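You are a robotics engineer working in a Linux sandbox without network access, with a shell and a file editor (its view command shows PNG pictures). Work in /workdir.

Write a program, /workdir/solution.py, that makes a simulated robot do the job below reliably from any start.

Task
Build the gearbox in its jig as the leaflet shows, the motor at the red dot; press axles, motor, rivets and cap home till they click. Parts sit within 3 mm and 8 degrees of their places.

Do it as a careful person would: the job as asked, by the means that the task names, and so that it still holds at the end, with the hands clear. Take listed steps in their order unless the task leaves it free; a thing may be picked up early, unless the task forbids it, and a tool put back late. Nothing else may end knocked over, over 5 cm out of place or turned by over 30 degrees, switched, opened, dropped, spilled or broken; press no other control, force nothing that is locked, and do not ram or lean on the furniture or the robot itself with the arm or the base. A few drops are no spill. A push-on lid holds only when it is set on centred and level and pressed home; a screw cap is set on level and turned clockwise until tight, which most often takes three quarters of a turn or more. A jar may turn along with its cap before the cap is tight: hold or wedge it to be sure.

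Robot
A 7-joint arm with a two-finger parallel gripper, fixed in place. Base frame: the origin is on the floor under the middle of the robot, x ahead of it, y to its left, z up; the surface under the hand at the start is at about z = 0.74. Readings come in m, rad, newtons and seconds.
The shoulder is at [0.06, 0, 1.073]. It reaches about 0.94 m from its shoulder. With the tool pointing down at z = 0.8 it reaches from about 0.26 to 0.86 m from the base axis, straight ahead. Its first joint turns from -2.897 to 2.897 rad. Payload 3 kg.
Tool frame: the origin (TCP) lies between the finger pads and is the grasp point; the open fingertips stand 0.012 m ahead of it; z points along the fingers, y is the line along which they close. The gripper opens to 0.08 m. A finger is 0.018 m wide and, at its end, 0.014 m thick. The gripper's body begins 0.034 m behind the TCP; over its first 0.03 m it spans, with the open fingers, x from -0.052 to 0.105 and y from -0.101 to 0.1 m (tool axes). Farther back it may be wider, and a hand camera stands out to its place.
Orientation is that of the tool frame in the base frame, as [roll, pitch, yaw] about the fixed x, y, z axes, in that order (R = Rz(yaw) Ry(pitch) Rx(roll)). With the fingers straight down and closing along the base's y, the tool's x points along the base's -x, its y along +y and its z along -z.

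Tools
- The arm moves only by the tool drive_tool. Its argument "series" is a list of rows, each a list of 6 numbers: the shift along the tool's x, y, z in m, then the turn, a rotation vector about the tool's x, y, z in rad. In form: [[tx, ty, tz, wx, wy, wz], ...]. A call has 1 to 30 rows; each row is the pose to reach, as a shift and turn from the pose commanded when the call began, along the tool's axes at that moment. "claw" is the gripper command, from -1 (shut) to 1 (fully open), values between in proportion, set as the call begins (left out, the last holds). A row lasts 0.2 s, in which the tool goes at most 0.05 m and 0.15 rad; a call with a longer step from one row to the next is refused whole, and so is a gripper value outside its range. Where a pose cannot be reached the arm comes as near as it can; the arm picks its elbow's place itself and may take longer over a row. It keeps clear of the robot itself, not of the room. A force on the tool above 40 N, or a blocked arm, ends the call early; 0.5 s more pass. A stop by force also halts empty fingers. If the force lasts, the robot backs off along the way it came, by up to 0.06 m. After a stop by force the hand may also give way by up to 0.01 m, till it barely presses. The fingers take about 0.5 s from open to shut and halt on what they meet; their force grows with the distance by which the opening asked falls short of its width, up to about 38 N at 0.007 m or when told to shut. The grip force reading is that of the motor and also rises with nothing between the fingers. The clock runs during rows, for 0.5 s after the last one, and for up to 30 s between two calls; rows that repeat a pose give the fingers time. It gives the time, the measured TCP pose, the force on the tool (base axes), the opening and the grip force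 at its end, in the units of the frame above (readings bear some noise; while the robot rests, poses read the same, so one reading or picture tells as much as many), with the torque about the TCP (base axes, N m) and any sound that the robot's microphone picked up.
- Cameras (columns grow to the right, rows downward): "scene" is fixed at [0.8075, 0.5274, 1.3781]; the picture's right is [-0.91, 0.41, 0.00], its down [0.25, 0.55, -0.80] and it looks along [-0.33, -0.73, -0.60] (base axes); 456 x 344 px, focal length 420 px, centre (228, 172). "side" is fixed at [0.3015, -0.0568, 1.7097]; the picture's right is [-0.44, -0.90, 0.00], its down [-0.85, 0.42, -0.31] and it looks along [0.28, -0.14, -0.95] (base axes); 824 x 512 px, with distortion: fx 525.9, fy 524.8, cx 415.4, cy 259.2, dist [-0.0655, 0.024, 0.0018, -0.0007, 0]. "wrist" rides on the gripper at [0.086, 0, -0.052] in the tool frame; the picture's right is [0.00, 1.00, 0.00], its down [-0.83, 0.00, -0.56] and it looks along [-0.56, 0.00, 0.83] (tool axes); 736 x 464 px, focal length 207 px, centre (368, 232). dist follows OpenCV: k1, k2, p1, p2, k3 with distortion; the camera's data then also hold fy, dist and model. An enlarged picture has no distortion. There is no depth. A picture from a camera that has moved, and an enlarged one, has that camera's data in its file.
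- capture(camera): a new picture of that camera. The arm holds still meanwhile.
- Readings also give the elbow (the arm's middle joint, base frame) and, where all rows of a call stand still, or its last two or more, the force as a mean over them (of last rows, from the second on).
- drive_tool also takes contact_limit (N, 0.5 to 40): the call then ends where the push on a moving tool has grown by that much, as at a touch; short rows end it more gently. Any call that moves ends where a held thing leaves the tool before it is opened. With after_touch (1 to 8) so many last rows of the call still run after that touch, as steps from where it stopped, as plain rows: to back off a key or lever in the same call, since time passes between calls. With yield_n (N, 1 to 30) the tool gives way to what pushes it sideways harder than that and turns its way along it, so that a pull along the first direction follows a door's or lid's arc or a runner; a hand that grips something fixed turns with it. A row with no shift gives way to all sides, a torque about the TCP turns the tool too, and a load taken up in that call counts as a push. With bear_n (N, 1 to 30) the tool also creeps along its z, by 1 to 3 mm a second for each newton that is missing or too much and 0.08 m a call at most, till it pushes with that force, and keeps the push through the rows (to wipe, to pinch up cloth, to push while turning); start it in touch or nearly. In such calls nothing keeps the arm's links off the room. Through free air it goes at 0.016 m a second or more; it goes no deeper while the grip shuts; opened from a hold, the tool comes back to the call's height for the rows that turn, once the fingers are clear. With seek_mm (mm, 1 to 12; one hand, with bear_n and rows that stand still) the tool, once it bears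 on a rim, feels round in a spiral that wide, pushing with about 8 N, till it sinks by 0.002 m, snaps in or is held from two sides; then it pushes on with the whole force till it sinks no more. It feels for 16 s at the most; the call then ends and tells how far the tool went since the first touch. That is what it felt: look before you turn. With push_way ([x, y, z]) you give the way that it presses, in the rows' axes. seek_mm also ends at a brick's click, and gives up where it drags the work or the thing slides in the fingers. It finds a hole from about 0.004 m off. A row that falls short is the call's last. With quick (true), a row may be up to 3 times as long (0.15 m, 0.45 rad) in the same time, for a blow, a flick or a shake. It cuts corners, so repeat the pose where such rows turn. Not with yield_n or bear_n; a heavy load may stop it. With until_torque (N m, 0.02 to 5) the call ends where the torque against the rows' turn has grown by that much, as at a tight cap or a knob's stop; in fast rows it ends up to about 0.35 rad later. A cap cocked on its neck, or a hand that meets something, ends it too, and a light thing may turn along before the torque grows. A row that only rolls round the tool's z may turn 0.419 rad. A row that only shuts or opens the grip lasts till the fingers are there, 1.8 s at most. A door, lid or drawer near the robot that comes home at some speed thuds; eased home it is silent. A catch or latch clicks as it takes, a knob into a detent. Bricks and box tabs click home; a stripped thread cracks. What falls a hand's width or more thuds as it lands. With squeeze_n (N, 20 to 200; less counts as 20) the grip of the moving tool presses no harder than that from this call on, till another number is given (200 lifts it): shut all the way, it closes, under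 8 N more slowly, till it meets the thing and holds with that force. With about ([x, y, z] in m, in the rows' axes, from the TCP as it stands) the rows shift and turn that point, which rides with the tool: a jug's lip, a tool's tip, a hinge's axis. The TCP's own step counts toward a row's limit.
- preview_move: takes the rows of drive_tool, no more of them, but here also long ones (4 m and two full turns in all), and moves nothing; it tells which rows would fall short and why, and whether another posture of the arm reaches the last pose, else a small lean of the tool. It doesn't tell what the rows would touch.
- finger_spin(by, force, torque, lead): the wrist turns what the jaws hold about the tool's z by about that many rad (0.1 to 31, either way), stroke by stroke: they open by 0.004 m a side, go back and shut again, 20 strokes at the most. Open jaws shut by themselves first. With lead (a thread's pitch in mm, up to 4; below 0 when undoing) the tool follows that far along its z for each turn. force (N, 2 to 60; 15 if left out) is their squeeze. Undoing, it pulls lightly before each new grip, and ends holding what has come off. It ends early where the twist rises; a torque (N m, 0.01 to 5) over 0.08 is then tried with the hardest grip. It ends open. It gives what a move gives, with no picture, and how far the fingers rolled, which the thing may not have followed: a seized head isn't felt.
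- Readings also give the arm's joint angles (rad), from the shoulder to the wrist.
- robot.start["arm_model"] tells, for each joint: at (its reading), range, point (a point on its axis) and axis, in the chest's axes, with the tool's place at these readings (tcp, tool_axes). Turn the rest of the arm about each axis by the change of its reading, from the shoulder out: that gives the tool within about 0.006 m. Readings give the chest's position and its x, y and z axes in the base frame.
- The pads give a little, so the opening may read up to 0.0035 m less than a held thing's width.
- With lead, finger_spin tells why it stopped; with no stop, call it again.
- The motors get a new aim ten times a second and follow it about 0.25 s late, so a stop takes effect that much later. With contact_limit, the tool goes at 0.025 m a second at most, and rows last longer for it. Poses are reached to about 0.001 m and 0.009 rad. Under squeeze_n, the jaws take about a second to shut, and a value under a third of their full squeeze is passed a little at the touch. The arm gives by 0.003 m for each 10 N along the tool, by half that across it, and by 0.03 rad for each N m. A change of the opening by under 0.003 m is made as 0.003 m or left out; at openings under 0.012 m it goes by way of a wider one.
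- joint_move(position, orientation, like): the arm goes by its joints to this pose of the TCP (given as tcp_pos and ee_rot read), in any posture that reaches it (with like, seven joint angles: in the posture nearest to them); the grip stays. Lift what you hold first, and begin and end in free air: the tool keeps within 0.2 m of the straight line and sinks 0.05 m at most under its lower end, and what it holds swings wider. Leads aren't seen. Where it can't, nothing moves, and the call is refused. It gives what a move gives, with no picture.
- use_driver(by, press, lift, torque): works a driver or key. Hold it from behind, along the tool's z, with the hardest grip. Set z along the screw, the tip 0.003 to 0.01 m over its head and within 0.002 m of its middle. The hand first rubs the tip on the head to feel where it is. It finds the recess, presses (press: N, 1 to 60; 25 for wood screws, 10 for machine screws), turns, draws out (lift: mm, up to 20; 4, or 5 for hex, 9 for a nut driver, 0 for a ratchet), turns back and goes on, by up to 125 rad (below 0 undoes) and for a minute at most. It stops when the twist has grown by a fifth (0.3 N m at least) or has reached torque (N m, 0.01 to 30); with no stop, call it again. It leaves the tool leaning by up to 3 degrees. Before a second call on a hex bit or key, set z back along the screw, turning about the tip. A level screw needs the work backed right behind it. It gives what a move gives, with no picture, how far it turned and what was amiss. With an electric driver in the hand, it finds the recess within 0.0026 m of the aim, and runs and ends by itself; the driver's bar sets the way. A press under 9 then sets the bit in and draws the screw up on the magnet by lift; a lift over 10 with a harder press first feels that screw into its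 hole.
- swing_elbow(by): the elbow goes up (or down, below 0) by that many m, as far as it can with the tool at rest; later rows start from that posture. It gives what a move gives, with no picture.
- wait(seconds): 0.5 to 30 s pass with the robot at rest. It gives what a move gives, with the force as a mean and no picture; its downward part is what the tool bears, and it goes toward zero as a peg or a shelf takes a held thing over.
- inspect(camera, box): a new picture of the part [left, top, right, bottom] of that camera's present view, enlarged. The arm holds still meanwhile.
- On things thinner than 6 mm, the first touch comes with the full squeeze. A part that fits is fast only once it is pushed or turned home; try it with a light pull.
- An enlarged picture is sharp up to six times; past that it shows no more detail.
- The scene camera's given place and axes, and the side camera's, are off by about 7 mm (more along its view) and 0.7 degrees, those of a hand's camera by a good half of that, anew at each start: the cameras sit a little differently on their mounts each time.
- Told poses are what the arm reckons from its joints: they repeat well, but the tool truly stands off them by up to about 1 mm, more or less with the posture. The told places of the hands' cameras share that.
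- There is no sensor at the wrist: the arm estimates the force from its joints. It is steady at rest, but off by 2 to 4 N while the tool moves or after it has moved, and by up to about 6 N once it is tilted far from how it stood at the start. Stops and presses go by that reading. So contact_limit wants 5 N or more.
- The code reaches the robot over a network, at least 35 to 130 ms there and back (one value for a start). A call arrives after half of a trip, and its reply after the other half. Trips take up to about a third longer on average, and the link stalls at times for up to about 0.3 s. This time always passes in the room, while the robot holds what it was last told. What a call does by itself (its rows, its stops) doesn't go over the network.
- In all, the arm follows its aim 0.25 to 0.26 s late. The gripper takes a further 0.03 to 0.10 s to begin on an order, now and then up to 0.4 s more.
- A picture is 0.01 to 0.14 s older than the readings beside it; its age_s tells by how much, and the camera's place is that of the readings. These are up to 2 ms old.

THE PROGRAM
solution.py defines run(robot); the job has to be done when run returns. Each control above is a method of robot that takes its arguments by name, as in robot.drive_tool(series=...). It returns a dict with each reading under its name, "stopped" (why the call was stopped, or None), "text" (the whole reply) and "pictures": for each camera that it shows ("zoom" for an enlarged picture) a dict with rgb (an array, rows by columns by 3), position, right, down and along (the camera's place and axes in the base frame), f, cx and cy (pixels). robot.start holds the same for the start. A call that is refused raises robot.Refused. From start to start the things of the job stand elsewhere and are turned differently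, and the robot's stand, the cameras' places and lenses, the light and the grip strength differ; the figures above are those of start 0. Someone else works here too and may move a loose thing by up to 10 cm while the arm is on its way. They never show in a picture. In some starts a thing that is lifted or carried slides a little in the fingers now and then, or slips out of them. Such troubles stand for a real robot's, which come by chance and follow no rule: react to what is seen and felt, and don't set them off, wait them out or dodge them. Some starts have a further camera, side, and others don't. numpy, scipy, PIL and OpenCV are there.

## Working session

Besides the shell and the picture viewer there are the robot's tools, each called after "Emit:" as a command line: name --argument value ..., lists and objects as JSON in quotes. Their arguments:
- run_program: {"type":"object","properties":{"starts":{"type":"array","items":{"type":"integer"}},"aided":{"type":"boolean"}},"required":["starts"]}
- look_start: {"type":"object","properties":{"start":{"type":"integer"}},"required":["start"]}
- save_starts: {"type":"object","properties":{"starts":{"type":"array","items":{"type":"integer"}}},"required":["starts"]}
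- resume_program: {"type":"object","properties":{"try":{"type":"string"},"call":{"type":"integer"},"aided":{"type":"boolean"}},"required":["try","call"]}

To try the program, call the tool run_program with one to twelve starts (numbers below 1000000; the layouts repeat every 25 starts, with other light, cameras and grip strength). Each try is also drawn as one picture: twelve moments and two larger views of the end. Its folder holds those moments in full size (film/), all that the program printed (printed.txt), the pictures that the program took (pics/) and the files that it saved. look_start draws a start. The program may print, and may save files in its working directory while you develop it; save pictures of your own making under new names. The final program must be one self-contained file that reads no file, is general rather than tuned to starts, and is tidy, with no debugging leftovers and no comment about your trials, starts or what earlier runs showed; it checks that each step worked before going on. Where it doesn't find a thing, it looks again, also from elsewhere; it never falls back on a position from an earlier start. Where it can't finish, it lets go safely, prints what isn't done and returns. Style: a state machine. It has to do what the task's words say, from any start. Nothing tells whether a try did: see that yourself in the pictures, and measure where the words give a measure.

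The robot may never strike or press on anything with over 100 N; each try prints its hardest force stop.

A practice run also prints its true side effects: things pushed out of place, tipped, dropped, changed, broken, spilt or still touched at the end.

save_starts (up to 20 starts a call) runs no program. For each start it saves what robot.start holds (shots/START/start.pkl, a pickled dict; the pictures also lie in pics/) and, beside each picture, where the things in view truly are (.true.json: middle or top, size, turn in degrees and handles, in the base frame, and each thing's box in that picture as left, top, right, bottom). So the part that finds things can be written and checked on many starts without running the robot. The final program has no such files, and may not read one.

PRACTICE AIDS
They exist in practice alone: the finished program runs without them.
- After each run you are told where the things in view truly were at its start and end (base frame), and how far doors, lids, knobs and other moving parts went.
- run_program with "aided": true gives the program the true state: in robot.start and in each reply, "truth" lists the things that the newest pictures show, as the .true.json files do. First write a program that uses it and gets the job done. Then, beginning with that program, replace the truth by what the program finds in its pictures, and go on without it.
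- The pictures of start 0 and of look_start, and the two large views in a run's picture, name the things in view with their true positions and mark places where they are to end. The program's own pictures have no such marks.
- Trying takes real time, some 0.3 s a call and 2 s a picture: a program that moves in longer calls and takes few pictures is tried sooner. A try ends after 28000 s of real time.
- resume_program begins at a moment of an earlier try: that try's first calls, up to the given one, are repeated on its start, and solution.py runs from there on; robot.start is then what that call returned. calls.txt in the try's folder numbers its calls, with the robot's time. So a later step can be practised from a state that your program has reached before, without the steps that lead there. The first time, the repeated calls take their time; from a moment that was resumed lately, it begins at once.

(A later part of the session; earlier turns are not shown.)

```bash
cd /workdir && cat src/a_head.py src/c_models.py; sed -n 300,315p src/j_job.py
```

```text
"""Builds the note feed gearbox in its jig, in the order of the leaflet."""
import itertools
import math
import re
from collections import Counter
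from dataclasses import dataclass, replace
from enum import Enum, auto
from functools import cached_property
from operator import itemgetter

import cv2
import numpy as np
from scipy import fft, ndimage
from scipy.spatial.transform import Rotation

MM = 1e-3
DEG = math.pi / 180
EX, EY, EZ = np.eye(3)
first, second = itemgetter(0), itemgetter(1)


# ---------------------------------------------------------------- poses

def unit(v):
    v = np.asarray(v, float)
    return v / (np.linalg.norm(v, axis=-1, keepdims=True) + 1e-12)


def rot(vec):
    return cv2.Rodrigues(np.asarray(vec, float))[0]


def rotvec(R):
    return Rotation.from_matrix(R[:3, :3]).as_rotvec()


def pose(p=(0, 0, 0), R=None):
    T = np.eye(4)
    T[:3, 3] = p
    if R is not None:
        T[:3, :3] = R
    return T


def flat_pose(x, y, z, yaw):
    return pose((x, y, z), rot(EZ * yaw))


def inv(T):
    return pose(-T[:3, :3].T @ T[:3, 3], T[:3, :3].T)


def apply(T, points):
    return np.asarray(points, float) @ T[:3, :3].T + T[:3, 3]


def at(T, x=0.0, y=0.0, z=0.0):
    """The place of a point that is given in mm in the frame T."""
    return apply(T, np.array([x, y, z]) * MM)


def moved(T, shift):
    return pose(T[:3, 3] + shift, T[:3, :3])


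def nudged(T, step):
    """T shifted by step[:3] and turned by step[3:] about its origin, in the parent's axes."""
    return pose(T[:3, 3] + step[:3], rot(step[3:]) @ T[:3, :3])


def line_between(a, b, step, turn=0.14):
    """Poses on the straight way from a to b, no farther apart than a step (m) and a turn (rad)."""
    change = np.r_[b[:3, 3] - a[:3, 3], rotvec(b @ inv(a))]
    count = max(1, math.ceil(np.linalg.norm(change[:3]) / step), math.ceil(np.linalg.norm(change[3:]) / turn))
    return [nudged(a, change * (i + 1) / count) for i in range(count)]


def heading(T):
    return math.atan2(T[1, 0], T[0, 0])


def wrap(angle):
    return (angle + math.pi) % (2 * math.pi) - math.pi


def direction(angle):
    return np.array([math.cos(angle), math.sin(angle), 0.0])


def angle_between(a, b):
    return math.acos(np.clip(np.dot(unit(a), unit(b)), -1, 1))


def frame_along(z, x=None):
    """Axes whose z is given and whose x lies as near to the given one as it can."""
    z = unit(z)
    if x is None or np.linalg.norm(np.cross(z, unit(x))) < 1e-3:
        x = EX if abs(z[0]) < 0.8 else EY
    y = unit(np.cross(z, x))
    return np.column_stack([np.cross(y, z), y, z])


def distance(a, b):
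    return float(np.linalg.norm(np.asarray(a) - np.asarray(b)))


# ---------------------------------------------------------------- the kit (sizes in mm)

AXLE_X = (-30, -6, 18, 42)
BOSS_TOPS = (10, 14, 18, 22)
POSTS = ((-60.5, -21), (-60.5, 21), (60.5, -21), (60.5, 21))
MOTOR_X = -53
AXLE_CUPS = [(-126 + 36 * i, -58) for i in range(4)]
RIVET_CUPS = [(18 + 36 * i, -58) for i in range(4)]
GEAR_PEGS = [(-125 + 50 * i, 55) for i in range(4)]
MOTOR_RING = (-125, -2)
JIG_TOP = 8
RED_DOT = (-82.7, 0, JIG_TOP)
LEAFLET_LEAN = 28 * DEG
SIDES = (-1, 1)
TOP_ONLY, BOTTOM_ONLY, NO_RIMS = (False, True), (True, False), (False, False)
MIRROR = ("pale", "beige", "mat", "dark")


def board_shape():
    shape = Shape(2.0, "beige").box((-155, 155), (-85, 85), (0, 6))
    for place in AXLE_CUPS:
        shape.cone(5.5, 6, 17, *place).ring(2.36, 17, *place)
    for place in RIVET_CUPS:
        shape.cone(4.4, 6, 18, *place).ring(2.4, 18, *place)
    for place in GEAR_PEGS:
        shape.cone(5.8, 6, 14, *place)
    return shape.paint("beige", "dark").cone(9.4, 6, 17, *MOTOR_RING).ring(6.4, 17, *MOTOR_RING)


def jig_shape():
    shape = Shape(2.0, "pale").box((-87.5, 87.5), (-45.5, 45.5), (0, 8))
    shape.paint("red").cone(4, 7, 8, RED_DOT[0], rims=TOP_ONLY, outline=False).paint("dark", "pale")
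    for x, y in itertools.product(SIDES, SIDES):
        for chamfer, zs, rims in ((0, (8, 12), BOTTOM_ONLY), (2, (12, 14), TOP_ONLY)):
            shape.box((54.4 * x, 75.4 * x), ((27.4 + chamfer) * y, 34.4 * y), zs, rims=rims)
            shape.box(((68.4 + chamfer) * x, 75.4 * x), (13.4 * y, 34.4 * y), zs, rims=rims)
    return shape


def case_shape():
    shape = Shape(1.5, "dark").box((-68, 68), (-27, 27), (0, 4))
    shape.box((65.2, 68), (-16, 16), (4, 14), rims=TOP_ONLY)
    shape.box((-64.7, -61), (-10.3, 10.3), (4, 25), rims=TOP_ONLY, uprights=())
    for side in SIDES:
        shape.box((-55, 55), (24.2 * side, 27 * side), (4, 14), rims=TOP_ONLY)
        shape.box((-61, -48), (10.3 * side, 13 * side), (4, 25), rims=TOP_ONLY)
    for place in POSTS:
        shape.cone(5.5, 4, 34, *place).ring(3.1, 34, *place)
    for x, top in zip(AXLE_X, BOSS_TOPS):
        shape.cone(4.1, 4, top, x).ring(2.45, top, x)
    return shape


def plate_shape():
    shape = Shape(1.5, "sky").box((-68, 68), (-27, 27), (0, 3)).ring(11.63, 3, -52).ring(4.76, 3, AXLE_X[3])
    for place in POSTS:
        shape.ring(2.36, 3, *place)
    for x in AXLE_X[:3]:
        shape.ring(2.03, 3, x)
    return shape


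def rest_shape():
    shape = Shape(1.5, "beige").box((-48, 48), (-8, 8), (0, 9))
    for side in SIDES:
        shape.box((30.5 * side, 38.5 * side), (-32, 32), (0, 9))
    return shape


def wheel_shape(colour):
    return Shape(0.8, colour).cone(16.75, 0, 3, outline=False).cone(19, 0, 3, outline=False)


def with_shaft(shape):
    return shape.cone(3.9, 3, 27).cone(2.5, 27, 33)


def axle_shape():
    shape = Shape(0.6, "pale").cone(0.8, 0, 0.7, r1=1.5).cone(1.5, 32.3, 33, r1=0.8)
    return shape.paint(*MIRROR).cone(1.5, 0.7, 32.3, rims=NO_RIMS)


def motor_shape():
    shape = Shape(0.7, "pale").barrel(10.1, 7.2, 26.7, 31.7).cone(3, 31.7, 33.3)
    for side in SIDES:
        for x in SIDES:
            shape.line((x, 6 * side, 31.9), (x, 6 * side, 34.7))
    shape.paint(*MIRROR).barrel(10.1, 7.2, 7.2, 26.7, rims=BOTTOM_ONLY)
    return shape.paint("brass", "yellow").cone(5.6, 0, 4.9, rims=NO_RIMS)


def rivet_shape():
    shape = Shape(0.5, "dark").cone(1.05, 0, 0.8, r1=1.85, rims=BOTTOM_ONLY).cone(1.85, 0.8, 9, rims=NO_RIMS)
    return shape.cone(4.95, 9, 15).cone(4.95, 15, 16, r1=3.95, rims=TOP_ONLY)


@dataclass(eq=False)
class Kind:
    """A sort of thing. Its z points up in the gearbox, from its underside."""
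    name: str
    shape: Shape
    height: float = 0.0
    width: float = 0.0      # between the pads
    band: tuple = ()        # the stretch of z that the pads may hold
    length: float = 0.0     # of the flat sides that the pads hold; 0 for a small part
    shelf: float = 0.0      # the top of a wheel that the fingers must stay above
    flips: bool = False     # alike at both ends
    flats: bool = False     # a small part that is not round
    glint: tuple = ()       # the pale streak on a mirror-like part that lies: its x upward, half its width, its ends
    toothed: Shape = None   # a gear's shape with its teeth
    pitch: float = 0.0      # the turn in degrees after which the teeth repeat

    @property
    def round(self):
        return not self.length and not self.flats

    @property
    def tipping(self):
        """The tilt from which it still falls back onto its underside."""
        return math.atan2(self.shape.corners[:, 0].max() / MM, self.height / (5 if self.shelf else 2))

    @cached_property
    def radius(self):
        """Of the ball about its middle that holds it, in m."""
        return float(np.linalg.norm(self.shape.corners - EZ * self.height / 2 * MM, axis=1).max())


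@dataclass(eq=False)
class Thing:
    kind: Kind
    pose: np.ndarray
    score: float = 1.0      # how sure it is that it is there

    @property
    def middle(self):
        return at(self.pose, z=self.kind.height / 2)

    @property
    def solid(self):
        return self.kind.shape, self.pose

    @property
    def blocks(self):
        return [apply(self.pose, block) for block in self.kind.shape.blocks]

    def hides(self, points, eye):
        return self.kind.shape.hides(apply(inv(self.pose), points), apply(inv(self.pose), eye))


def sleeve(colour, height):
    shape = Shape(0.5, colour).cone(5, 0, height).ring(2.7, 0).ring(2.7, height)
    return Kind(colour + " sleeve", shape, height, 9.6, (0, height), flips=True)


BOARD, JIG, REST = Kind("board", board_shape()), Kind("jig", jig_shape()), Kind("plate rest", rest_shape())
CASE = Kind("case", case_shape(), 34, 54, (1, 14), length=110)
POST = Kind("post", Shape().cone(5.5, 25, 34), 34, 11, (25, 34), shelf=25)
PLATE = Kind("plate", plate_shape(), 3, 54, (0, 3), length=136)
AXLE = Kind("axle", axle_shape(), 33, 3, (1, 32), flips=True, glint=(0.5, 1.0, 1, 32))
GUARD = Kind("room round an axle", Shape().cone(3, 0, 34.5))
GEAR = Kind("white gear", wheel_shape("pale").cone(4.75, 3, 7.5, outline=False).ring(7, 7.5).ring(1.7, 7.5),
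            7.5, 10.5, (3, 7.5), shelf=3, toothed=Shape(0.8).teeth(36, 0, 3, 0.5).teeth(12, 3, 7.5).ring(1.7, 7.5), pitch=30)
OUTPUT = Kind("output gear", with_shaft(wheel_shape("orange")), 33, 7.8, (3, 27), shelf=3,
              toothed=with_shaft(Shape(0.8).teeth(36, 0, 3)), pitch=10)
WHEEL = Kind("wheel", GEAR.shape, 7.5, 35, (0, 3))
MOTOR = Kind("motor", motor_shape(), 32, 20, (8, 31.5), flats=True, glint=(7.2, 6.5, 7.5, 26.7))
SLEEVES = [sleeve("red", 16), sleeve("yellow", 12), sleeve("blue", 8)]
RIVET = Kind("rivet", rivet_shape(), 16, 9.5, (9, 16))
ROLLER = Kind("roller", Shape(0.8, "dark").cone(10.9, 0, 12).ring(4.6, 0).ring(4.6, 12), 12, 21, (0, 12), flips=True)
CAP = Kind("cap", Shape(0.6, "green").cone(7, 0, 8).cone(7, 8, 9, r1=6, rims=TOP_ONLY).ring(2.7, 0), 9, 14, (0, 8.5))

# A finger, with x outward from its pad and y toward its tip: what it hides, and the edges that show best.
FINGER = Shape().box((0, 14.5), (-6.5, 11.5), (-9, 9)).prism([(8, -6), (12, -40), (28, -40), (28, -20), (15, -5)], -11, 11)
PALM = Shape().box((-53, 22), (-104, 104), (-100, -34))


    # ------------------------------------------------------------ the states

    def survey(self):
        """Finds the bench and how the camera sits on the hand, then every part."""
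        arm, eyes = self.arm, self.eyes
        views = [View(picture) for picture in self.robot.start["pictures"].values()]
        for turn in (0, -50, 100, -150, 200):
            if turn:
                centre = pose(arm.joints.shoulder)
                arm.move(centre @ flat_pose(0, 0, 0, turn * DEG) @ inv(centre) @ arm.aim, rest=1)
                views = [View(self.robot.capture(camera=name)["pictures"][name]) for name in ("wrist", "scene")]
            score, rough = max((spot_board([view], flat_pose(0, 0, TABLE, 0), (-1000, 1000), (-1000, 1000), 10, 5)
                                for view in views), key=first)
            if score > 1.1:
                break
        else:
```

```bash
cd /workdir && cat dev/harness.py; cat build.py; cat dev/ed.py; cat dev/rp.py; cat src/g_eyes.py
```

```text
# ---- development harness (not part of the final program)
import pickle, time, os, sys, traceback, io
np.set_printoptions(precision=2, suppress=True, linewidth=170)
_G = globals()
def _named():
    d = {}
    for k, v in list(_G.items()):
        if isinstance(v, (Kind, Shape, Step)) or isinstance(v, type) and v.__module__ == __name__: d[k] = v
        if k in ('SLEEVES', 'STEPS'):
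            for i, x in enumerate(v): d[f'{k}{i}'] = x
    return d
def snap_dump(job, path):
    import copy
    ids = {id(v): k for k, v in _named().items()}; ids[id(job.robot)] = 'robot'
    for views in (job.first_views, job.views):
        if views:
            if not hasattr(views[0], 'file'):
                views[0].file = os.path.basename(path)[:4] + '.views'; vs = [copy.copy(v) for v in views]
                for v in vs: [v.__dict__.pop(k, 0) for k in ('light', 'labels')]; v.weight = np.float32(1); v.hand = []; v.rgb = cv2.imencode('.png', v.rgb)[1]
                pickle.dump([v.__dict__ for v in vs], open('snaps/' + views[0].file, 'wb')); views[0].file = os.path.abspath('snaps/' + views[0].file)
            ids[id(views)] = views[0].file
    class P(pickle.Pickler):
        def persistent_id(self, o): return ids.get(id(o))
    lens = job.eyes.lens; rgb = lens.rgb; lens.rgb = None; rd = job.arm.reading; job.arm.reading = {k: v for k, v in rd.items() if k != 'pictures'}
    with open(path, 'wb') as f: P(f).dump(job)
    lens.rgb = rgb; job.arm.reading = rd
def snap_load(path, robot):
    d = _named(); d['robot'] = robot
    class U(pickle.Unpickler):
        def persistent_load(self, k):
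            if k not in d:
                d[k] = [View.__new__(View) for _ in range(9)]; f = os.path.dirname(path) + '/' + os.path.basename(k)
                f = f if os.path.exists(f) else max(__import__('glob').glob(os.path.dirname(path) + '/../../*' + os.path.dirname(path)[:-6].split('_')[-1] + '/snaps/' + os.path.basename(k)))
                for v, s in zip(d[k], pickle.load(open(f, 'rb'))): v.__dict__.update(s); v.rgb = cv2.imdecode(v.rgb, 1)
                d[k][0].__dict__.pop('file', 0)
            return d[k]
    job = U(open(path, 'rb')).load()
    for o, k, v in ((job, 'first_views', []), (job, 'views', []), (job, 'mislaid', set()), (job, 'raked', None), (job, 'suspects', []), (job.arm, 'asked', 0.0), (job.bench, 'spares', {}), (job.bench, 'failed', [])):
        if o and not hasattr(o, k): setattr(o, k, v)
    return job
class Recorder:
    def __init__(s, robot, n=0): s._r, s.start, s.Refused, s.n, s.log, s.t = robot, robot.start, robot.Refused, n, {}, 0
    def __getattr__(s, name):
        def call(**kw):
            r = getattr(s._r, name)(**kw); s.n += 1; s.t = r.get('time', s.t)
            keep = dict(r)
            if r.get('pictures'): keep['pictures'] = {c: {k: v for k, v in p.items() if k != 'rgb'} for c, p in r['pictures'].items()}
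            s.log[s.n] = (name, kw, keep)
            if name == 'joint_move': LOG(f"    #{s.n} joint_move {r.get('stopped')} q={np.array(r['joint angles'])}")
            if name == 'drive_tool' and (r.get('stopped') or r.get('heard') or 'bear_n' in kw or r['force'][2] > 6):
                LOG(f"    #{s.n} {[f'{k}={v}' for k, v in kw.items() if k not in ('series', 'push_way')]} {str(r.get('stopped') or '')[:40][11:]} {r.get('heard') or ''} p={np.array(r['tcp_pos'])*1000} F={np.round(r['force'])} {r.get('the tool went since the first touch') or ''}")
            return r
        return call
_LOG = []
def LOG(*a): _LOG.append(' '.join(map(str, a)))
def describe(job):
    p = job.part
    if not p or not job.bench: return ''
    s = f"{p.kind.name} b={apply(inv(job.bench.board.pose), p.middle) / MM} t{tilt_of(p.pose) / DEG:.0f}"
    if p.kind is job.step.kind:
        o = job.offset_from_seat()
        if o[0] < 10: s += f" seat{np.array(o)}"
    return s
_fit_pose, _identify = fit_pose, identify
_quiet = [0]
def fit_pose(views, kind, T, *a, **k):
    R, met = _fit_pose(views, kind, T, *a, **k)
    if not _quiet[0]: LOG(f"    fit {kind.name} met={met:.2f} d={(at(R, z=kind.height/2) - at(T, z=kind.height/2)) / MM} r={rotvec(R @ inv(T)) / DEG}")
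    return R, met
def identify(kind, centre, *a, **k):
    _quiet[0] += 1; s, T = _identify(kind, centre, *a, **k); _quiet[0] -= 1
    if k.get('close', True): LOG(f"    identify {kind.name} score={s:.2f} d={(at(T, z=kind.height/2) - centre) / MM} tilt={tilt_of(T) / DEG:.0f}")
    return s, T
_fih = Job.find_in_hand
def find_in_hand(self, view):
    b = self.held; n = len(_LOG); _fih(self, view); mets = [l.split('met=')[1][:4] for l in _LOG[n:]]; del _LOG[n:]; z = self.part.kind.height / 2
    LOG(f"    hand {' '.join(mets)} d={(at(self.held, z=z) - at(b, z=z)) / MM} r={rotvec(self.held @ inv(b)) / DEG}")
Job.find_in_hand = find_in_hand
_register = Bench.register
def register(self, views, fixture):
    C, met = _register(self, views, fixture); c = fixture.pose[:3, 3]
    LOG(f"    register met={met:.2f} d={(apply(C, c) - c) / MM} r={heading(C) / DEG:.2f}"); return C, met
Bench.register = register
def traced(job, state, robot, save=True):
    if save: snap_dump(job, f'snaps/{robot.n:04d}_{state.name}.pkl')
    t = time.process_time(); n = robot.n; at_ = len(_LOG)
    nxt = job.enter(state)
    extra = ''
    if state is State.PLAN and job.move:
        m = job.move; put = m.spot @ inv(m.part) @ m.tool; c = inv(m.tool) @ m.part
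        extra = f" goal={m.goal.name if m.goal else 'rake'} cost={m.cost:.1f} w={m.width:.1f} rough={m.rough} tilt {angle_between(m.tool[:3, 2], -EZ) / DEG:.0f}->{angle_between(put[:3, 2], -EZ) / DEG:.0f} lift={(m.spot[2, 3] - m.goal.seat[2, 3]) / MM if m.goal else 0:.1f} mid={at(c, z=job.part.kind.height / 2) / MM}"
    if state is State.PICK: extra = f" gap={job.arm.gap / MM:.1f}"
    if state in (State.SURVEY, State.SEARCH) and job.bench:
        extra = ' ' + '; '.join(f"{p.kind.name}{np.round(apply(inv(job.bench.board.pose), p.middle) / MM).astype(int)}{f'{p.score:.2f}'[1:] if p.score < 1 else ''}" for p in job.bench.loose) + f" fix={job.eyes.fix[:3, 3] / MM}{rotvec(job.eyes.fix) / DEG}"
    _LOG.insert(at_, f"[{n}] {state.name}->{nxt.name} {describe(job)}{extra} q3={job.arm.reading['joint angles'][2]:.2f} cpu={time.process_time() - t:.1f} t={robot.t:.0f}")
    return nxt
RESUME = None
STOP_AFTER = 99
def run(robot):
    os.makedirs('snaps', exist_ok=True); t0 = time.process_time(); counts = Counter()
    if RESUME:
        robot = Recorder(robot, int(os.path.basename(RESUME)[:4])); job = snap_load(RESUME, robot); state = State[os.path.basename(RESUME)[5:-4]]
    else:
        pickle.dump(robot.start, open('start.pkl', 'wb')); robot = Recorder(robot); job = Job(robot); state = State.SURVEY
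    try:
        while state is not State.DONE:
            counts[state.name] += 1
            state = traced(job, state, robot)
            open('trace.txt', 'w').write('\n'.join(_LOG) + '\n')
            if job.bench and len(job.bench.built) >= STOP_AFTER and state is State.CHOOSE: state = State.FINISH
    except Exception:
        LOG(traceback.format_exc()); print(traceback.format_exc()[-500:])
    open('trace.txt', 'w').write('\n'.join(_LOG) + '\n'); pickle.dump(robot.log, open('log.pkl', 'wb'))
    print('built', len(job.bench.built) if job.bench else 0, 'cpu', round(time.process_time() - t0), {k: counts[k] for k in ('SEARCH', 'LOCATE', 'PICK', 'PRESS')})
"""build.py            -> dev/sol.py only (src + harness)
build.py dev [NAME=value ...] -> also solution.py with the harness ; build.py final -> solution.py without it"""
import glob,sys,re
src=''.join(open(f).read() for f in sorted(glob.glob('/workdir/src/*.py')))
har=open('/workdir/dev/harness.py').read()
open('/workdir/dev/sol.py','w').write(src+har)
if len(sys.argv)>1:
    for a in sys.argv[2:]:
        k,v=a.split('=',1); har=re.sub(rf'^{k} = .*$',f'{k} = {v if v.isdigit() else repr(v)}',har,flags=re.M)
    open('/workdir/solution.py','w').write(src+(har if sys.argv[1]=='dev' else ''))
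def sub(f,a,b,n=1):
    f='/workdir/src/'+f.removesuffix('.py')+'.py' if '/' not in f else f
    s=open(f).read(); assert s.count(a)>=1,(f,a); open(f,'w').write(s.replace(a,b) if n==0 else s.replace(a,b,n))
def cut(f,a,b,new):
    "replaces from the start of a up to the start of b (None: the end)"
    f='/workdir/src/'+f.removesuffix('.py')+'.py' if '/' not in f else f
    s=open(f).read(); i=s.index(a); j=len(s) if b is None else s.index(b,i+1); open(f,'w').write(s[:i]+new+s[j:])
"offline replay: job,state,robot = at_call('015_start0', n) loads the last snapshot at or before call n"
from mt import *
import sol,glob,os,time,truth
from sol import _LOG,snap_load,traced
class Replay:
    class Refused(Exception): pass
    def __init__(s,d,n):
        s.d,s.n,s.t=d,n,0; s.log=pickle.load(open(d+'/log.pkl','rb'))
        ks=[k for k in sorted(s.log) if s.log[k][0]=='inspect']; fs=sorted(glob.glob(d+'/pics/*_zoom.png'),key=lambda f:int(os.path.basename(f).split('_')[0])); s.files=dict(zip(ks[::-1],fs[::-1])) if len(fs)>len(ks) else dict(zip(ks,fs))
        if os.path.exists(d+'/start.pkl'): s.start=pickle.load(open(d+'/start.pkl','rb'))
    def reply(s,n):
        name,kw,r=s.log[n]; r=dict(r)
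        if r.get('pictures'): r['pictures']={c:{**p,'rgb':cv2.imread(s.files[n])[:,:,::-1].copy()} for c,p in r['pictures'].items()}
        return name,r
    def __getattr__(s,name):
        def call(**kw):
            while True:
                s.n+=1; nm,r=s.reply(s.n)
                if nm==name: s.t=r.get('time',s.t); return r
                if name=='drive_tool':
                    s.n-=1; return s.reply(max(k for k in s.log if k<=s.n and s.log[k][0]==name))[1]
        return call
def folder(run): return sorted(glob.glob(f'/workdir/runs/*{run}'))[-1]
def at_call(run,n,state=None):
    d=folder(run); fs=[f for f in sorted(glob.glob(d+'/snaps/*.pkl'),key=os.path.getmtime) if int(os.path.basename(f)[:4])<=n and (not state or state in f)]
    f=fs[-1]; robot=Replay(d,int(os.path.basename(f)[:4])); job=snap_load(f,robot)
    return job,State[os.path.basename(f)[5:-4]],robot
def view_at(job,robot,n):
    "the picture of call n with the job's calibration"
    job.arm.reading=robot.reply(max(k for k in robot.log if k<=n and robot.log[k][0]=='drive_tool'))[1]
    v=job.eyes.adopt(View(robot.reply(n)[1]['pictures']['zoom']))
    return job.bench.clutter.mark(v) if job.bench else v
def pics_after(robot,n,count): return [k for k in sorted(robot.log) if k>n and robot.log[k][0]=='inspect'][:count]
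def show_log():
    print('\n'.join(_LOG)); _LOG.clear()


# ---------------------------------------------------------------- the hand's camera

def finger_poses(tool, gap):
    return [tool @ pose((0, side * gap / 2, 0), np.column_stack([side * EY, EZ, side * EX])) for side in SIDES]


def finger_edges(gap):
    """The edges of the fingertips that show best, in the tool's frame."""
    shape = Shape(0.5)
    for side, ends in itertools.product(SIDES, (
            ((8, 1.5, 10.3), (8, 12.5, 10.3)), ((8.75, 9.35, -5), (8.75, 9.35, 8)), ((8.75, 14.2, -5), (8.75, 14.15, 7)),
            ((8.75, 2, -5.5), (8.75, 8, -5.5)), ((-8.75, 1.5, -5.5), (-8.75, 7.5, -5.5)), ((7, 8.1, -5.5), (-7, 8.1, -5.5)))):
        shape.line(*((x, side * (y + gap / 2 / MM), z) for x, y, z in ends))
    return shape


class Eyes:
    """Takes pictures with the wrist camera and knows how that camera truly sits on the hand."""

    def __init__(self, robot, arm):
        self.robot, self.arm = robot, arm
        self.lens = View(robot.start["pictures"]["wrist"])
        self.mount = inv(arm.pose) @ self.lens.told
        self.fix = np.eye(4)
        self.gains = np.ones(3, np.float32)
        self.adopt(self.lens)

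    def camera(self, tool):
        return tool @ self.mount @ self.fix

    def adopt(self, view):
        """Ties a view to the arm's reading, from which the camera's own told place stands off a little."""
        view.tool, view.gap = self.arm.pose, self.arm.gap
        view.told = view.tool @ self.mount
        view.hand = [(FINGER, T) for T in finger_poses(view.tool, view.gap)] + [(PALM, view.tool)]
        return self.correct(view)

    def correct(self, view):
        view.pose = view.told @ self.fix
        view.gains = self.gains
        return view

    def look(self, points, margin=0.0):
        """An enlarged picture that shows the points with a margin (m) round them."""
        local = apply(inv(self.camera(self.arm.pose)), np.atleast_2d(points))
        pixels, size = self.lens.pixels(local) + 0.5, np.array(self.lens.size)
        span = np.ptp(pixels, axis=0) + 2 * margin * self.lens.f / np.median(local[:, 2])
        span = size * np.clip((span / size).max(), 1 / 6, 1)
        corner = np.clip((pixels.min(0) + pixels.max(0) - span) / 2, 0, size - span)
        reply = self.robot.inspect(camera="wrist", box=[*map(float, corner), *map(float, corner + span)])
        return self.adopt(View(reply["pictures"]["zoom"]))

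    def look_down(self):
        """The part of the picture that is free of the hand."""
        width, height = self.lens.size
        box = np.array([0.206 * width, 0.037 * height, 0.794 * width, 0.625 * height])
        return self.adopt(View(self.robot.inspect(camera="wrist", box=box.tolist())["pictures"]["zoom"]))

    def look_at_fingers(self):
        view = self.look(np.vstack([apply(T, FINGER.blocks[0]) for T in finger_poses(self.arm.pose, self.arm.gap)]), 0.012)
        view.hand = []
        return view

    def fit_place(self, views):
        """Finds the camera's place on the hand from the fingers in a narrow and a wide opening."""
        shapes = [finger_edges(view.gap) for view in views]

        def scene(x, count=len(views)):
            return [(v, s, v.tool, (), v.told @ pose(x, self.fix[:3, :3])) for v, s in zip(views[:count], shapes)]

        best = (self.fix[:3, 3], 0.0)
        for shift in sorted(itertools.product(range(-12, 13, 3), range(-12, 13, 3), (0, -8, 8)), key=np.linalg.norm):
            fit = fit_edges(lambda x: scene(x, 1), self.fix[:3, 3] + np.array(shift) * MM, [5 * MM] * 3, (2, 1.2, 0.7, 0.4))
            best = max(best, fit, key=second)
            if best[1] > 0.8:
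                break
        self.fix[:3, 3], met = fit_edges(scene, best[0], [5 * MM] * 3, (1.5, 1, 0.6, 0.4, 0.25, 0.15))
        return met

    def fit_turn(self, views, things, widths):
        """Finds the camera's turn on the hand from things that lie flat, and corrects their poses."""
        def poses(x):
            return [nudged(thing.pose, np.r_[step[:3], 0, 0, step[3]]) for thing, step in zip(things, x[3:].reshape(-1, 4))]

        def scene(x):
            fix = nudged(self.fix, np.r_[0, 0, 0, x[:3]])
            return [(v, thing.kind.shape, T, (), v.told @ fix) for thing, T in zip(things, poses(x)) for v in views]

        spread = np.r_[[0.5 * DEG] * 3, [8 * MM, 8 * MM, 4 * MM, 3 * DEG] * len(things)]
        x, met = fit_edges(scene, np.zeros(len(spread)), spread, widths)
        self.fix = nudged(self.fix, np.r_[0, 0, 0, x[:3]])
        for thing, T in zip(things, poses(x)):
            thing.pose = T
        for view in views:
            self.correct(view)
        return met

    def balance(self, views, board):
        """Sets the colour gains from the board's known colour."""
        points = grid(board.pose, (-140, 140), (-40, 30), 4, 6)
        seen = np.vstack([sample(v.rgb, v.project(points))[v.holds(v.project(points))] for v in views])
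        self.gains[:] = BOARD_RGB / np.median(seen, axis=0)
```

```bash
cd /workdir && cat dev/t64.py; cd dev; python t64.py 2>&1 | tail -32 | cut -c1-200; cat t69.py; cat t32.py
```

```text
"all drops: run, part, place, row"
import glob,re,os,pickle,numpy as np
n=0
for d in sorted(glob.glob('/workdir/runs/0[1-9]*_start*')):
    if not os.path.exists(d+'/trace.txt') or int(d.split('/')[-1][:3])<19: continue
    L=open(d+'/trace.txt').read().split('\n')
    picks=sum('PICK->CARRY' in l for l in L)
    ev=[]
    for i,l in enumerate(L):
        m=re.match(r'\[(\d+)\] (CARRY|INSERT)->SEARCH (.*?) b=',l)
        if m:
            k=sum('PICK->CARRY' in x for x in L[:i])
            nxt=' '.join(x.strip()[:110] for x in L[i+1:i+3] if x.strip().startswith('#'))
            ev.append(f"    call {m[1]} {m[2]} {m[3]} pick#{k} {nxt}")
    print(d.split('/')[-1],'picks',picks,'drops',len(ev))
    for e in ev: print(e[:230])
023_start16 picks 18 drops 0
023_start18 picks 16 drops 0
023_start19 picks 20 drops 0
023_start20 picks 28 drops 0
023_start21 picks 27 drops 0
024_start16 picks 0 drops 0
025_start20 picks 0 drops 0
026_start20 picks 0 drops 0
027_start16 picks 0 drops 0
028_start16 picks 0 drops 0
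029_start18 picks 0 drops 0
031_start19 picks 15 drops 1
    call 608 CARRY rivet pick#11 #610 [] row 7: the held thing left th thud p=[526.9 176.8 870.6] F=[0. 0. 1.]
032_start19 picks 4 drops 0
033_start15 picks 30 drops 1
    call 558 CARRY rivet pick#24 #559 [] row 11: the held thing left t  p=[388.9 431.8 829.4] F=[-1.  2.  1.]
033_start18 picks 30 drops 0
033_start22 picks 31 drops 1
    call 103 CARRY axle pick#4 #104 [] row 7: the held thing left th  p=[523.9 459.  830.2] F=[ 2.  0. -2.]
033_start23 picks 26 drops 0
033_start24 picks 26 drops 1
    call 571 CARRY roller pick#26 #572 [] row 8: the held thing left th  p=[616.8 -96.  827.8] F=[ 2.  1. -0.] #573 []  thud p=[616.9 -95.8 857.9] F=[ 2. -1. -0.]
033_start7 picks 26 drops 0
034_start0 picks 25 drops 0
034_start1 picks 6 drops 2
    call 128 CARRY axle pick#5 #129 [] row 3: the held thing left th  p=[621.8 382.2 802.9] F=[-1. -1. -1.]
    call 161 CARRY axle pick#6 
034_start15 picks 31 drops 0
034_start2 picks 27 drops 0
034_start23 picks 27 drops 0
034_start24 picks 1 drops 1
    call 36 CARRY case pick#1 #37 [] row 7: the held thing left th  p=[ 584.5 -104.   781.8] F=[2. 1. 3.]
from t32 import *
np.set_printoptions(legacy='1.25',precision=1,suppress=True,linewidth=200)
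job,vs=stock('034_start1',130,[AXLE]); b=job.bench; B=b.board.pose
true=np.array([0.636,0.374,0.755]); print(apply(inv(B),true)/MM)
b.loose=[p for p in b.loose if p.kind is not AXLE]
b.clutter=Clutter(vs,B,b.things(),26)
for v,o in zip(vs,job.first_views): b.clutter.mark(v).weight*=1-0.75*v.unchanged(o,b.floor+8*MM)
for p in likely_places(AXLE,vs,B,b.things(),(2, 7, 12, 18, 25, 33, 41, 50),10):
    if not nearest_views(vs,p,3): continue
    s,T=identify(AXLE,p,nearest_views(vs,p,3),b.things(),b.floor,close=False); print(apply(inv(B),p)/MM,round(s,2),round(tilt_of(T)/DEG))
s,T=identify(AXLE,true,nearest_views(vs,true,3),b.things(),b.floor,close=False); print('true',s,tilt_of(T)/DEG)
ims=crops(vs,true)
pal=np.uint8([(0,120,0),(0,160,0),(100,160,200),(50,80,100),(255,255,255),(0,0,0),(255,150,0),(0,120,255),(0,0,255),(0,255,255),(0,200,200),(255,0,0),(0,255,0)])
import copy
ws=[]
for v in vs:
    w=copy.copy(v); w.rgb=np.uint8(pal[v.labels][:,:,::-1]*np.clip(v.weight+0.2,0,1)[...,None]); ws.append(w)
tile(ims+crops(ws,true),3)
from t30 import *
sol._quiet[0]=1
def stock(run,n=None,mislaid=()):
    job,first=survey(run); b=job.bench
    if n: job,vs=survey(run,n); b=job.bench
    else: vs=first
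    job.first_views=first; job.mislaid=set(mislaid); t=time.time()
    job.take_stock(vs,(2, 7, 12, 18, 25, 33, 41, 50) if n else (5,11,17,25))
    f=lambda p:f"{np.round(apply(inv(b.board.pose), p.middle) / MM).astype(int)}".replace('  ',' ')
    print(run,n,f'{time.time()-t:.0f}s',' '.join(f"{p.kind.name[:3]}{f(p) if p.score<.5 or p.kind in (MOTOR,AXLE) else ''}{p.score:.2f}" for p in b.loose if p.score<1),'| spare',' '.join(f'{k.name[:3]}{f(v[0]) if k in (MOTOR,AXLE) else ""}{v[0].score:.2f}' for k,v in b.spares.items() if v))
    return job,vs
if __name__=='__main__':
    for s in (0,1,2,5,8,11): stock(f'020_start{s}')
    job,vs=stock('020_start1',140,[AXLE])
    tile([np.uint8(v.rgb[:,:,::-1]*np.where(v.unchanged(o,job.bench.floor+.008),.4,1)[...,None]) for v,o in list(zip(vs,job.first_views))[2:6]],2)
```

```bash
cd /workdir/dev; python t64.py 2>&1 | grep -c "call " ; python t64.py 2>&1 | grep "call " | cut -c1-150; python t64.py | awk '/picks/{p+=$3;d+=$5}END{print p,d}'; cat t30.py; cat x9.py; cat exp.py; ls ../runs | tail -40 | tr '\n' ' '; df -h /workdir | tail -1
```

```text
19
    call 138 CARRY axle pick#5 #139 [] row 5: the held thing left th  p=[595.2 404.  829.4] F=[-0. -1. -0.]
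    call 706 CARRY rivet pick#22 #707 [] row 14: the force on the tool  p=[340.6 410.8 783.6] F=[-0.  1. -4.] #710 joint_move None q=[ 0.57  0.15  0.0
    call 200 CARRY output gear pick#9 
    call 262 CARRY motor pick#12 #263 [] row 20: the held thing left t  p=[522.  -59.1 829.5] F=[ 1. -1. -0.] #266 joint_move None q=[-0.27  0.15 -0. 
    call 297 CARRY motor pick#13 
    call 370 CARRY red sleeve pick#15 #371 [] row 13: the held thing left t  p=[734.1 -70.2 830.5] F=[ 0. -1. -0.] #374 joint_move None q=[-0.29  0.15
    call 247 CARRY motor pick#11 #248 [] row 12: the held thing left t  p=[ 510.3 -104.7  829.5] F=[-0.  2.  1.] #251 joint_move None q=[-0.16  0.15 -
    call 646 CARRY rivet pick#17 #647 [] row 7: the held thing left th  p=[ 671.7 -210.   829.2] F=[-1.  1.  3.] #650 joint_move None q=[-0.13  0.15 -
    call 36 CARRY case pick#1 #37 [] row 14: the held thing left t  p=[564.9  80.5 829.8] F=[-1. -1.  0.] #40 joint_move None q=[-0.02  0.15 -0.04  2.
    call 805 CARRY rivet pick#38 #806 [] row 10: the held thing left t  p=[530.8 -27.7 794.6] F=[-0. -1.  1.] #809 joint_move None q=[-0.07  0.15  0.0
    call 36 CARRY case pick#1 #37 [] row 18: the held thing left t  p=[447.1 561.6 828.7] F=[-1. -4. -1.] #40 joint_move None q=[ 0.7   0.15  0.02  2.
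    call 89 CARRY axle pick#3 #90 [] row 7: the held thing left th  p=[423.8 597.6 820.5] F=[-1. -2. -0.] #93 joint_move None q=[ 0.69  0.15  0.03  2.
    call 608 CARRY rivet pick#11 #610 [] row 7: the held thing left th thud p=[526.9 176.8 870.6] F=[0. 0. 1.]
    call 558 CARRY rivet pick#24 #559 [] row 11: the held thing left t  p=[388.9 431.8 829.4] F=[-1.  2.  1.]
    call 103 CARRY axle pick#4 #104 [] row 7: the held thing left th  p=[523.9 459.  830.2] F=[ 2.  0. -2.]
    call 571 CARRY roller pick#26 #572 [] row 8: the held thing left th  p=[616.8 -96.  827.8] F=[ 2.  1. -0.] #573 []  thud p=[616.9 -95.8 857.9] F=[
    call 128 CARRY axle pick#5 #129 [] row 3: the held thing left th  p=[621.8 382.2 802.9] F=[-1. -1. -1.]
    call 161 CARRY axle pick#6 
    call 36 CARRY case pick#1 #37 [] row 7: the held thing left th  p=[ 584.5 -104.   781.8] F=[2. 1. 3.]
685 19
from dims import *
def survey(run,n=None):
    "job and views of the first survey, or of the search at call n"
    job,st,robot=at_call(run,n or 30,'SEARCH' if n else 'CHOOSE') if n else at_call(run,min(int(os.path.basename(f)[:4]) for f in glob.glob(folder(run)+'/snaps/*CHOOSE.pkl')),'CHOOSE')
    ks=pics_after(robot,n or 0,9); return job,[view_at(job,robot,k) for k in ks]
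def crops(vs,p,r=0.04,size=400):
    out=[]
    for v in nearest_views(vs,p,3):
        c=v.project(p); k=int(v.f*r/distance(v.eye,p)); im=cv2.getRectSubPix(v.rgb[:,:,::-1].copy(),(2*k,2*k),tuple(map(float,c))); g=min(3,220/np.percentile(im,98))
        out.append(cv2.resize(np.uint8(np.clip(im*g,0,255)),(size,size),interpolation=cv2.INTER_CUBIC))
    return out
if __name__=='__main__':
    job,vs=survey('020_start8'); ims=crops(vs,np.array([.631,.013,.756]))
    job,vs=survey('020_start8',215); ims+=crops(vs,np.array([.631,.013,.756]))
    os.system('python an.py 020_start1 | tail -3 | cut -c1-700; grep "SEARCH->" ../runs/020_start1/trace.txt | cut -c1-20')
    n=int(re.findall(r'\[(\d+)\] SEARCH->',open(folder('020_start1')+'/trace.txt').read())[0])
    job,vs=survey('020_start1',n); ims+=crops(vs,np.array([.627,.38,.758])); print(apply(inv(job.bench.board.pose),np.array([.627,.38,.758]))*1000, apply(inv(job.bench.jig.pose),np.array([.627,.38,.758]))*1000)
    tile(ims,3)
def scatter(job, arm, robot, kind, places, stop):
    b = job.bench; os.makedirs('snaps', exist_ok=True)
    for place, tilt in places:
        job.part = min((p for p in b.loose if p.kind is kind), key=lambda p: p.middle[0]); job.aside = False; job.tries.clear(); job.raked = None
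        job.step = next(s for s in STEPS if s.kind is kind and s not in b.built)
        state = State.LOCATE
        while state is not State.CARRY: state = job.enter(state)
        job.travel(pose(place, tool_axes(b.joints.bearing(place) + 2.0) @ rot(EY * tilt * DEG)))
        arm.grip(0.04); job.dropped()
    job.tries.clear(); state = State.SEARCH; job.step = None; job.begin_step(next(s for s in STEPS if s not in b.built))
    while state is not State.DONE:
        state = traced(job, state, robot)
        if len(b.built) >= stop and state is State.CHOOSE: state = State.FINISH
    print('built', len(b.built))
def experiment(job, arm, robot):
    b = job.bench; B = b.board.pose
    scatter(job, arm, robot, AXLE, [(at(B, -100, -200, 70), 25), (at(B, 0, 5, 75), 25), (at(b.jig.pose, 5, 12, 75), 20), (at(b.loose_plate().pose, 0, 0, 60), 25)], 5)
"exp.py snapshot file : solution.py = program + harness + the experiment(job, arm, robot) in file"
import sys,subprocess
subprocess.run(['python','/workdir/build.py'])
s=open('/workdir/dev/sol.py').read()+open(sys.argv[2]).read()+f'''
def run(robot):
    robot = Recorder(robot, int(os.path.basename({sys.argv[1]!r})[:4])); job = snap_load({sys.argv[1]!r}, robot)
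    try: experiment(job, job.arm, robot)
    except Exception: print(traceback.format_exc()[-700:])
    open('trace.txt', 'w').write('\\n'.join(_LOG) + '\\n'); pickle.dump(robot.log, open('log.pkl', 'wb'))
def P(arm, *a): r = arm.reading; print(*a, np.array(r['tcp_pos']) * 1000, np.array(r['force']), np.array(r['ft_torque']), r.get('heard') or '', str(r['stopped'] or '')[:30])
'''
open('/workdir/solution.py','w').write(s)
021_start1 021_start10 021_start11 021_start12 021_start13 021_start14 021_start3 021_start4 021_start6 021_start7 021_start8 021_start9 022_start4 023_start15 023_start16 023_start18 023_start19 023_start20 023_start21 024_start16 025_start20 026_start20 027_start16 028_start16 029_start18 030_start19 031_start19 032_start19 033_start15 033_start18 033_start22 033_start23 033_start24 033_start7 034_start0 034_start1 034_start15 034_start2 034_start23 034_start24 /dev/vda        252G  7.3G   74G   9% /
```

```bash
cd /workdir; for r in 032_start19 033_start22 023_start15; do echo == $r; grep -E "SEARCH->|LOCATE->.* axle|VERIFY|identify axle" runs/$r/trace.txt | cut -c1-110 | awk '/SEARCH->/{f=1} f' | head -24; done
```

```text
== 032_start19
[100] SEARCH->CHOOSE axle b=[-126.3   -58.48   23.13] t0 plate[  64 -278   11]; output gear[90 43 23].95; whit
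[118] LOCATE->PLAN axle b=[-256.56  -85.32   13.29] t92 q3=0.13 cpu=1.4 t=241
    identify axle score=0.53 d=[-0.6  -1.01 -1.05] tilt=92
[122] LOCATE->PLAN axle b=[-110.75 -203.45    1.58] t90 q3=0.01 cpu=1.7 t=275
    identify axle score=0.70 d=[ 0.37 -0.16 -0.25] tilt=90
[156] LOCATE->PLAN axle b=[-256.7   -85.5    12.46] t93 q3=-0.36 cpu=1.4 t=331
    identify axle score=0.50 d=[-0.18  0.14 -0.84] tilt=93
[160] LOCATE->PLAN axle b=[-11.65   3.28   7.46] t93 q3=-0.43 cpu=0.6 t=366
    identify axle score=0.75 d=[ 0.44  0.56 -0.52] tilt=93
[200] LOCATE->SEARCH axle b=[-282.07 -100.66   28.4 ] t180 seat[ 0.87 -0.45  0.26] q3=-0.39 cpu=1.8 t=429
    identify axle score=0.40 d=[ 13.26 -10.75 -18.14] tilt=58
[204] SEARCH->CHOOSE axle b=[-282.07 -100.66   28.4 ] t180 seat[ 0.87 -0.45  0.26] plate[  64 -278   11]; outp
[222] LOCATE->CHOOSE axle b=[-282.93 -128.      2.76] t90 q3=-0.24 cpu=1.8 t=468
    identify axle score=0.35 d=[ 2.06 -0.51 18.56] tilt=94
[227] LOCATE->PLAN axle b=[-276.63  -89.43   12.06] t94 q3=-0.43 cpu=1.4 t=475
    identify axle score=0.64 d=[ 0.25  0.04 -3.23] tilt=94
[231] LOCATE->PLAN axle b=[  35.2  -272.36   11.44] t99 q3=-0.20 cpu=1.2 t=520
    identify axle score=0.65 d=[ 0.32 -0.13 -2.69] tilt=99
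[257] LOCATE->PLAN axle b=[-281.63  -96.8    27.9 ] t21 seat[ 3.38 -0.95 21.36] q3=-0.22 cpu=2.4 t=560
    identify axle score=0.53 d=[ 3.37  0.14 -1.08] tilt=21
[317] LOCATE->PLAN axle b=[-257.1   -85.62   12.96] t90 q3=-0.02 cpu=2.2 t=646
    identify axle score=0.64 d=[-0.12  0.4   0.51] tilt=90
[321] LOCATE->PLAN axle b=[-276.44  -85.75    8.54] t71 q3=0.12 cpu=1.8 t=680
    identify axle score=0.54 d=[ 3.69 -0.19 -3.53] tilt=71
== 033_start22
[105] SEARCH->CHOOSE axle b=[-53.39 -58.29  21.97] t0 axle[-18 -58  23]; plate[ 108 -186   11]; output gear[25
[123] LOCATE->PLAN axle b=[-175.49  -68.89    1.63] t89 q3=0.54 cpu=1.5 t=216
    identify axle score=0.62 d=[ 0.1  -0.66 -1.66] tilt=89
[147] LOCATE->PLAN axle b=[-89.84 -59.    22.83] t0 q3=0.70 cpu=1.3 t=263
    identify axle score=0.58 d=[-0.36 -0.87 -0.63] tilt=0
[172] LOCATE->PLAN axle b=[-17.52 -58.58  22.58] t0 q3=0.67 cpu=1.6 t=301
    identify axle score=0.59 d=[-0.13 -0.75  0.08] tilt=0
== 023_start15
[42] SEARCH->CHOOSE case b=[ -83.51 -220.6    17.12] t0 axle[-126  -58   22]; axle[-90 -58  22]; axle[-54 -58 
[79] LOCATE->PLAN axle b=[-125.85  -58.17   22.68] t0 q3=0.13 cpu=1.3 t=154
    identify axle score=0.62 d=[-0.02 -0.23  0.18] tilt=0
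[95] SEARCH->CHOOSE axle b=[-125.85  -58.17   22.68] t0 axle[-90 -58  22]; axle[-54 -58  23]; axle[-18 -58  22
[113] LOCATE->CHOOSE axle b=[-338.39 -105.97   34.09] t90 q3=0.10 cpu=1.8 t=210
    identify axle score=0.39 d=[ -0.69  -0.44 -14.25] tilt=63
[117] LOCATE->CHOOSE axle b=[-240.61  -71.88   27.03] t90 q3=0.32 cpu=1.9 t=217
    identify axle score=0.41 d=[-17.13   5.9   -5.98] tilt=57
[121] LOCATE->SEARCH axle b=[-359.41  -74.23   13.23] t90 q3=0.68 cpu=1.6 t=226
    identify axle score=0.38 d=[10.88 -5.28 -3.79] tilt=99
[125] SEARCH->CHOOSE axle b=[-359.41  -74.23   13.23] t90 axle[-90 -58  22]; axle[-54 -58  23]; axle[-18 -58  
[143] LOCATE->CHOOSE axle b=[-409.32 -100.8     8.34] t90 q3=0.17 cpu=2.2 t=261
    identify axle score=0.46 d=[-9.31 17.13 -0.81] tilt=89
[147] LOCATE->CHOOSE axle b=[-424.75 -182.91    7.97] t90 q3=0.41 cpu=1.7 t=270
    identify axle score=0.57 d=[ 2.5   1.03 -1.25] tilt=97
[151] LOCATE->PLAN axle b=[-91.36 -58.28  22.87] t0 q3=0.62 cpu=1.4 t=277
    identify axle score=0.67 d=[-1.16  0.76  0.37] tilt=0
[173] LOCATE->PLAN axle b=[-54.02 -58.24  23.19] t0 q3=0.36 cpu=1.3 t=310
    identify axle score=0.61 d=[-0.18 -0.16  0.69] tilt=0
[198] LOCATE->PLAN axle b=[-18.4  -58.33  22.77] t0 q3=0.35 cpu=1.3 t=346
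    identify axle score=0.59 d=[-0.52  0.06  0.27] tilt=0
[223] LOCATE->SEARCH axle b=[  34.93 -152.09   12.97] t90 q3=0.36 cpu=1.1 t=382
    identify axle score=0.40 d=[ 0.29  0.26 -1.83] tilt=93
[227] SEARCH->CHOOSE axle b=[  34.93 -152.09   12.97] t90 plate[  85 -181   11]; output gear[109  54  21].90; 
```

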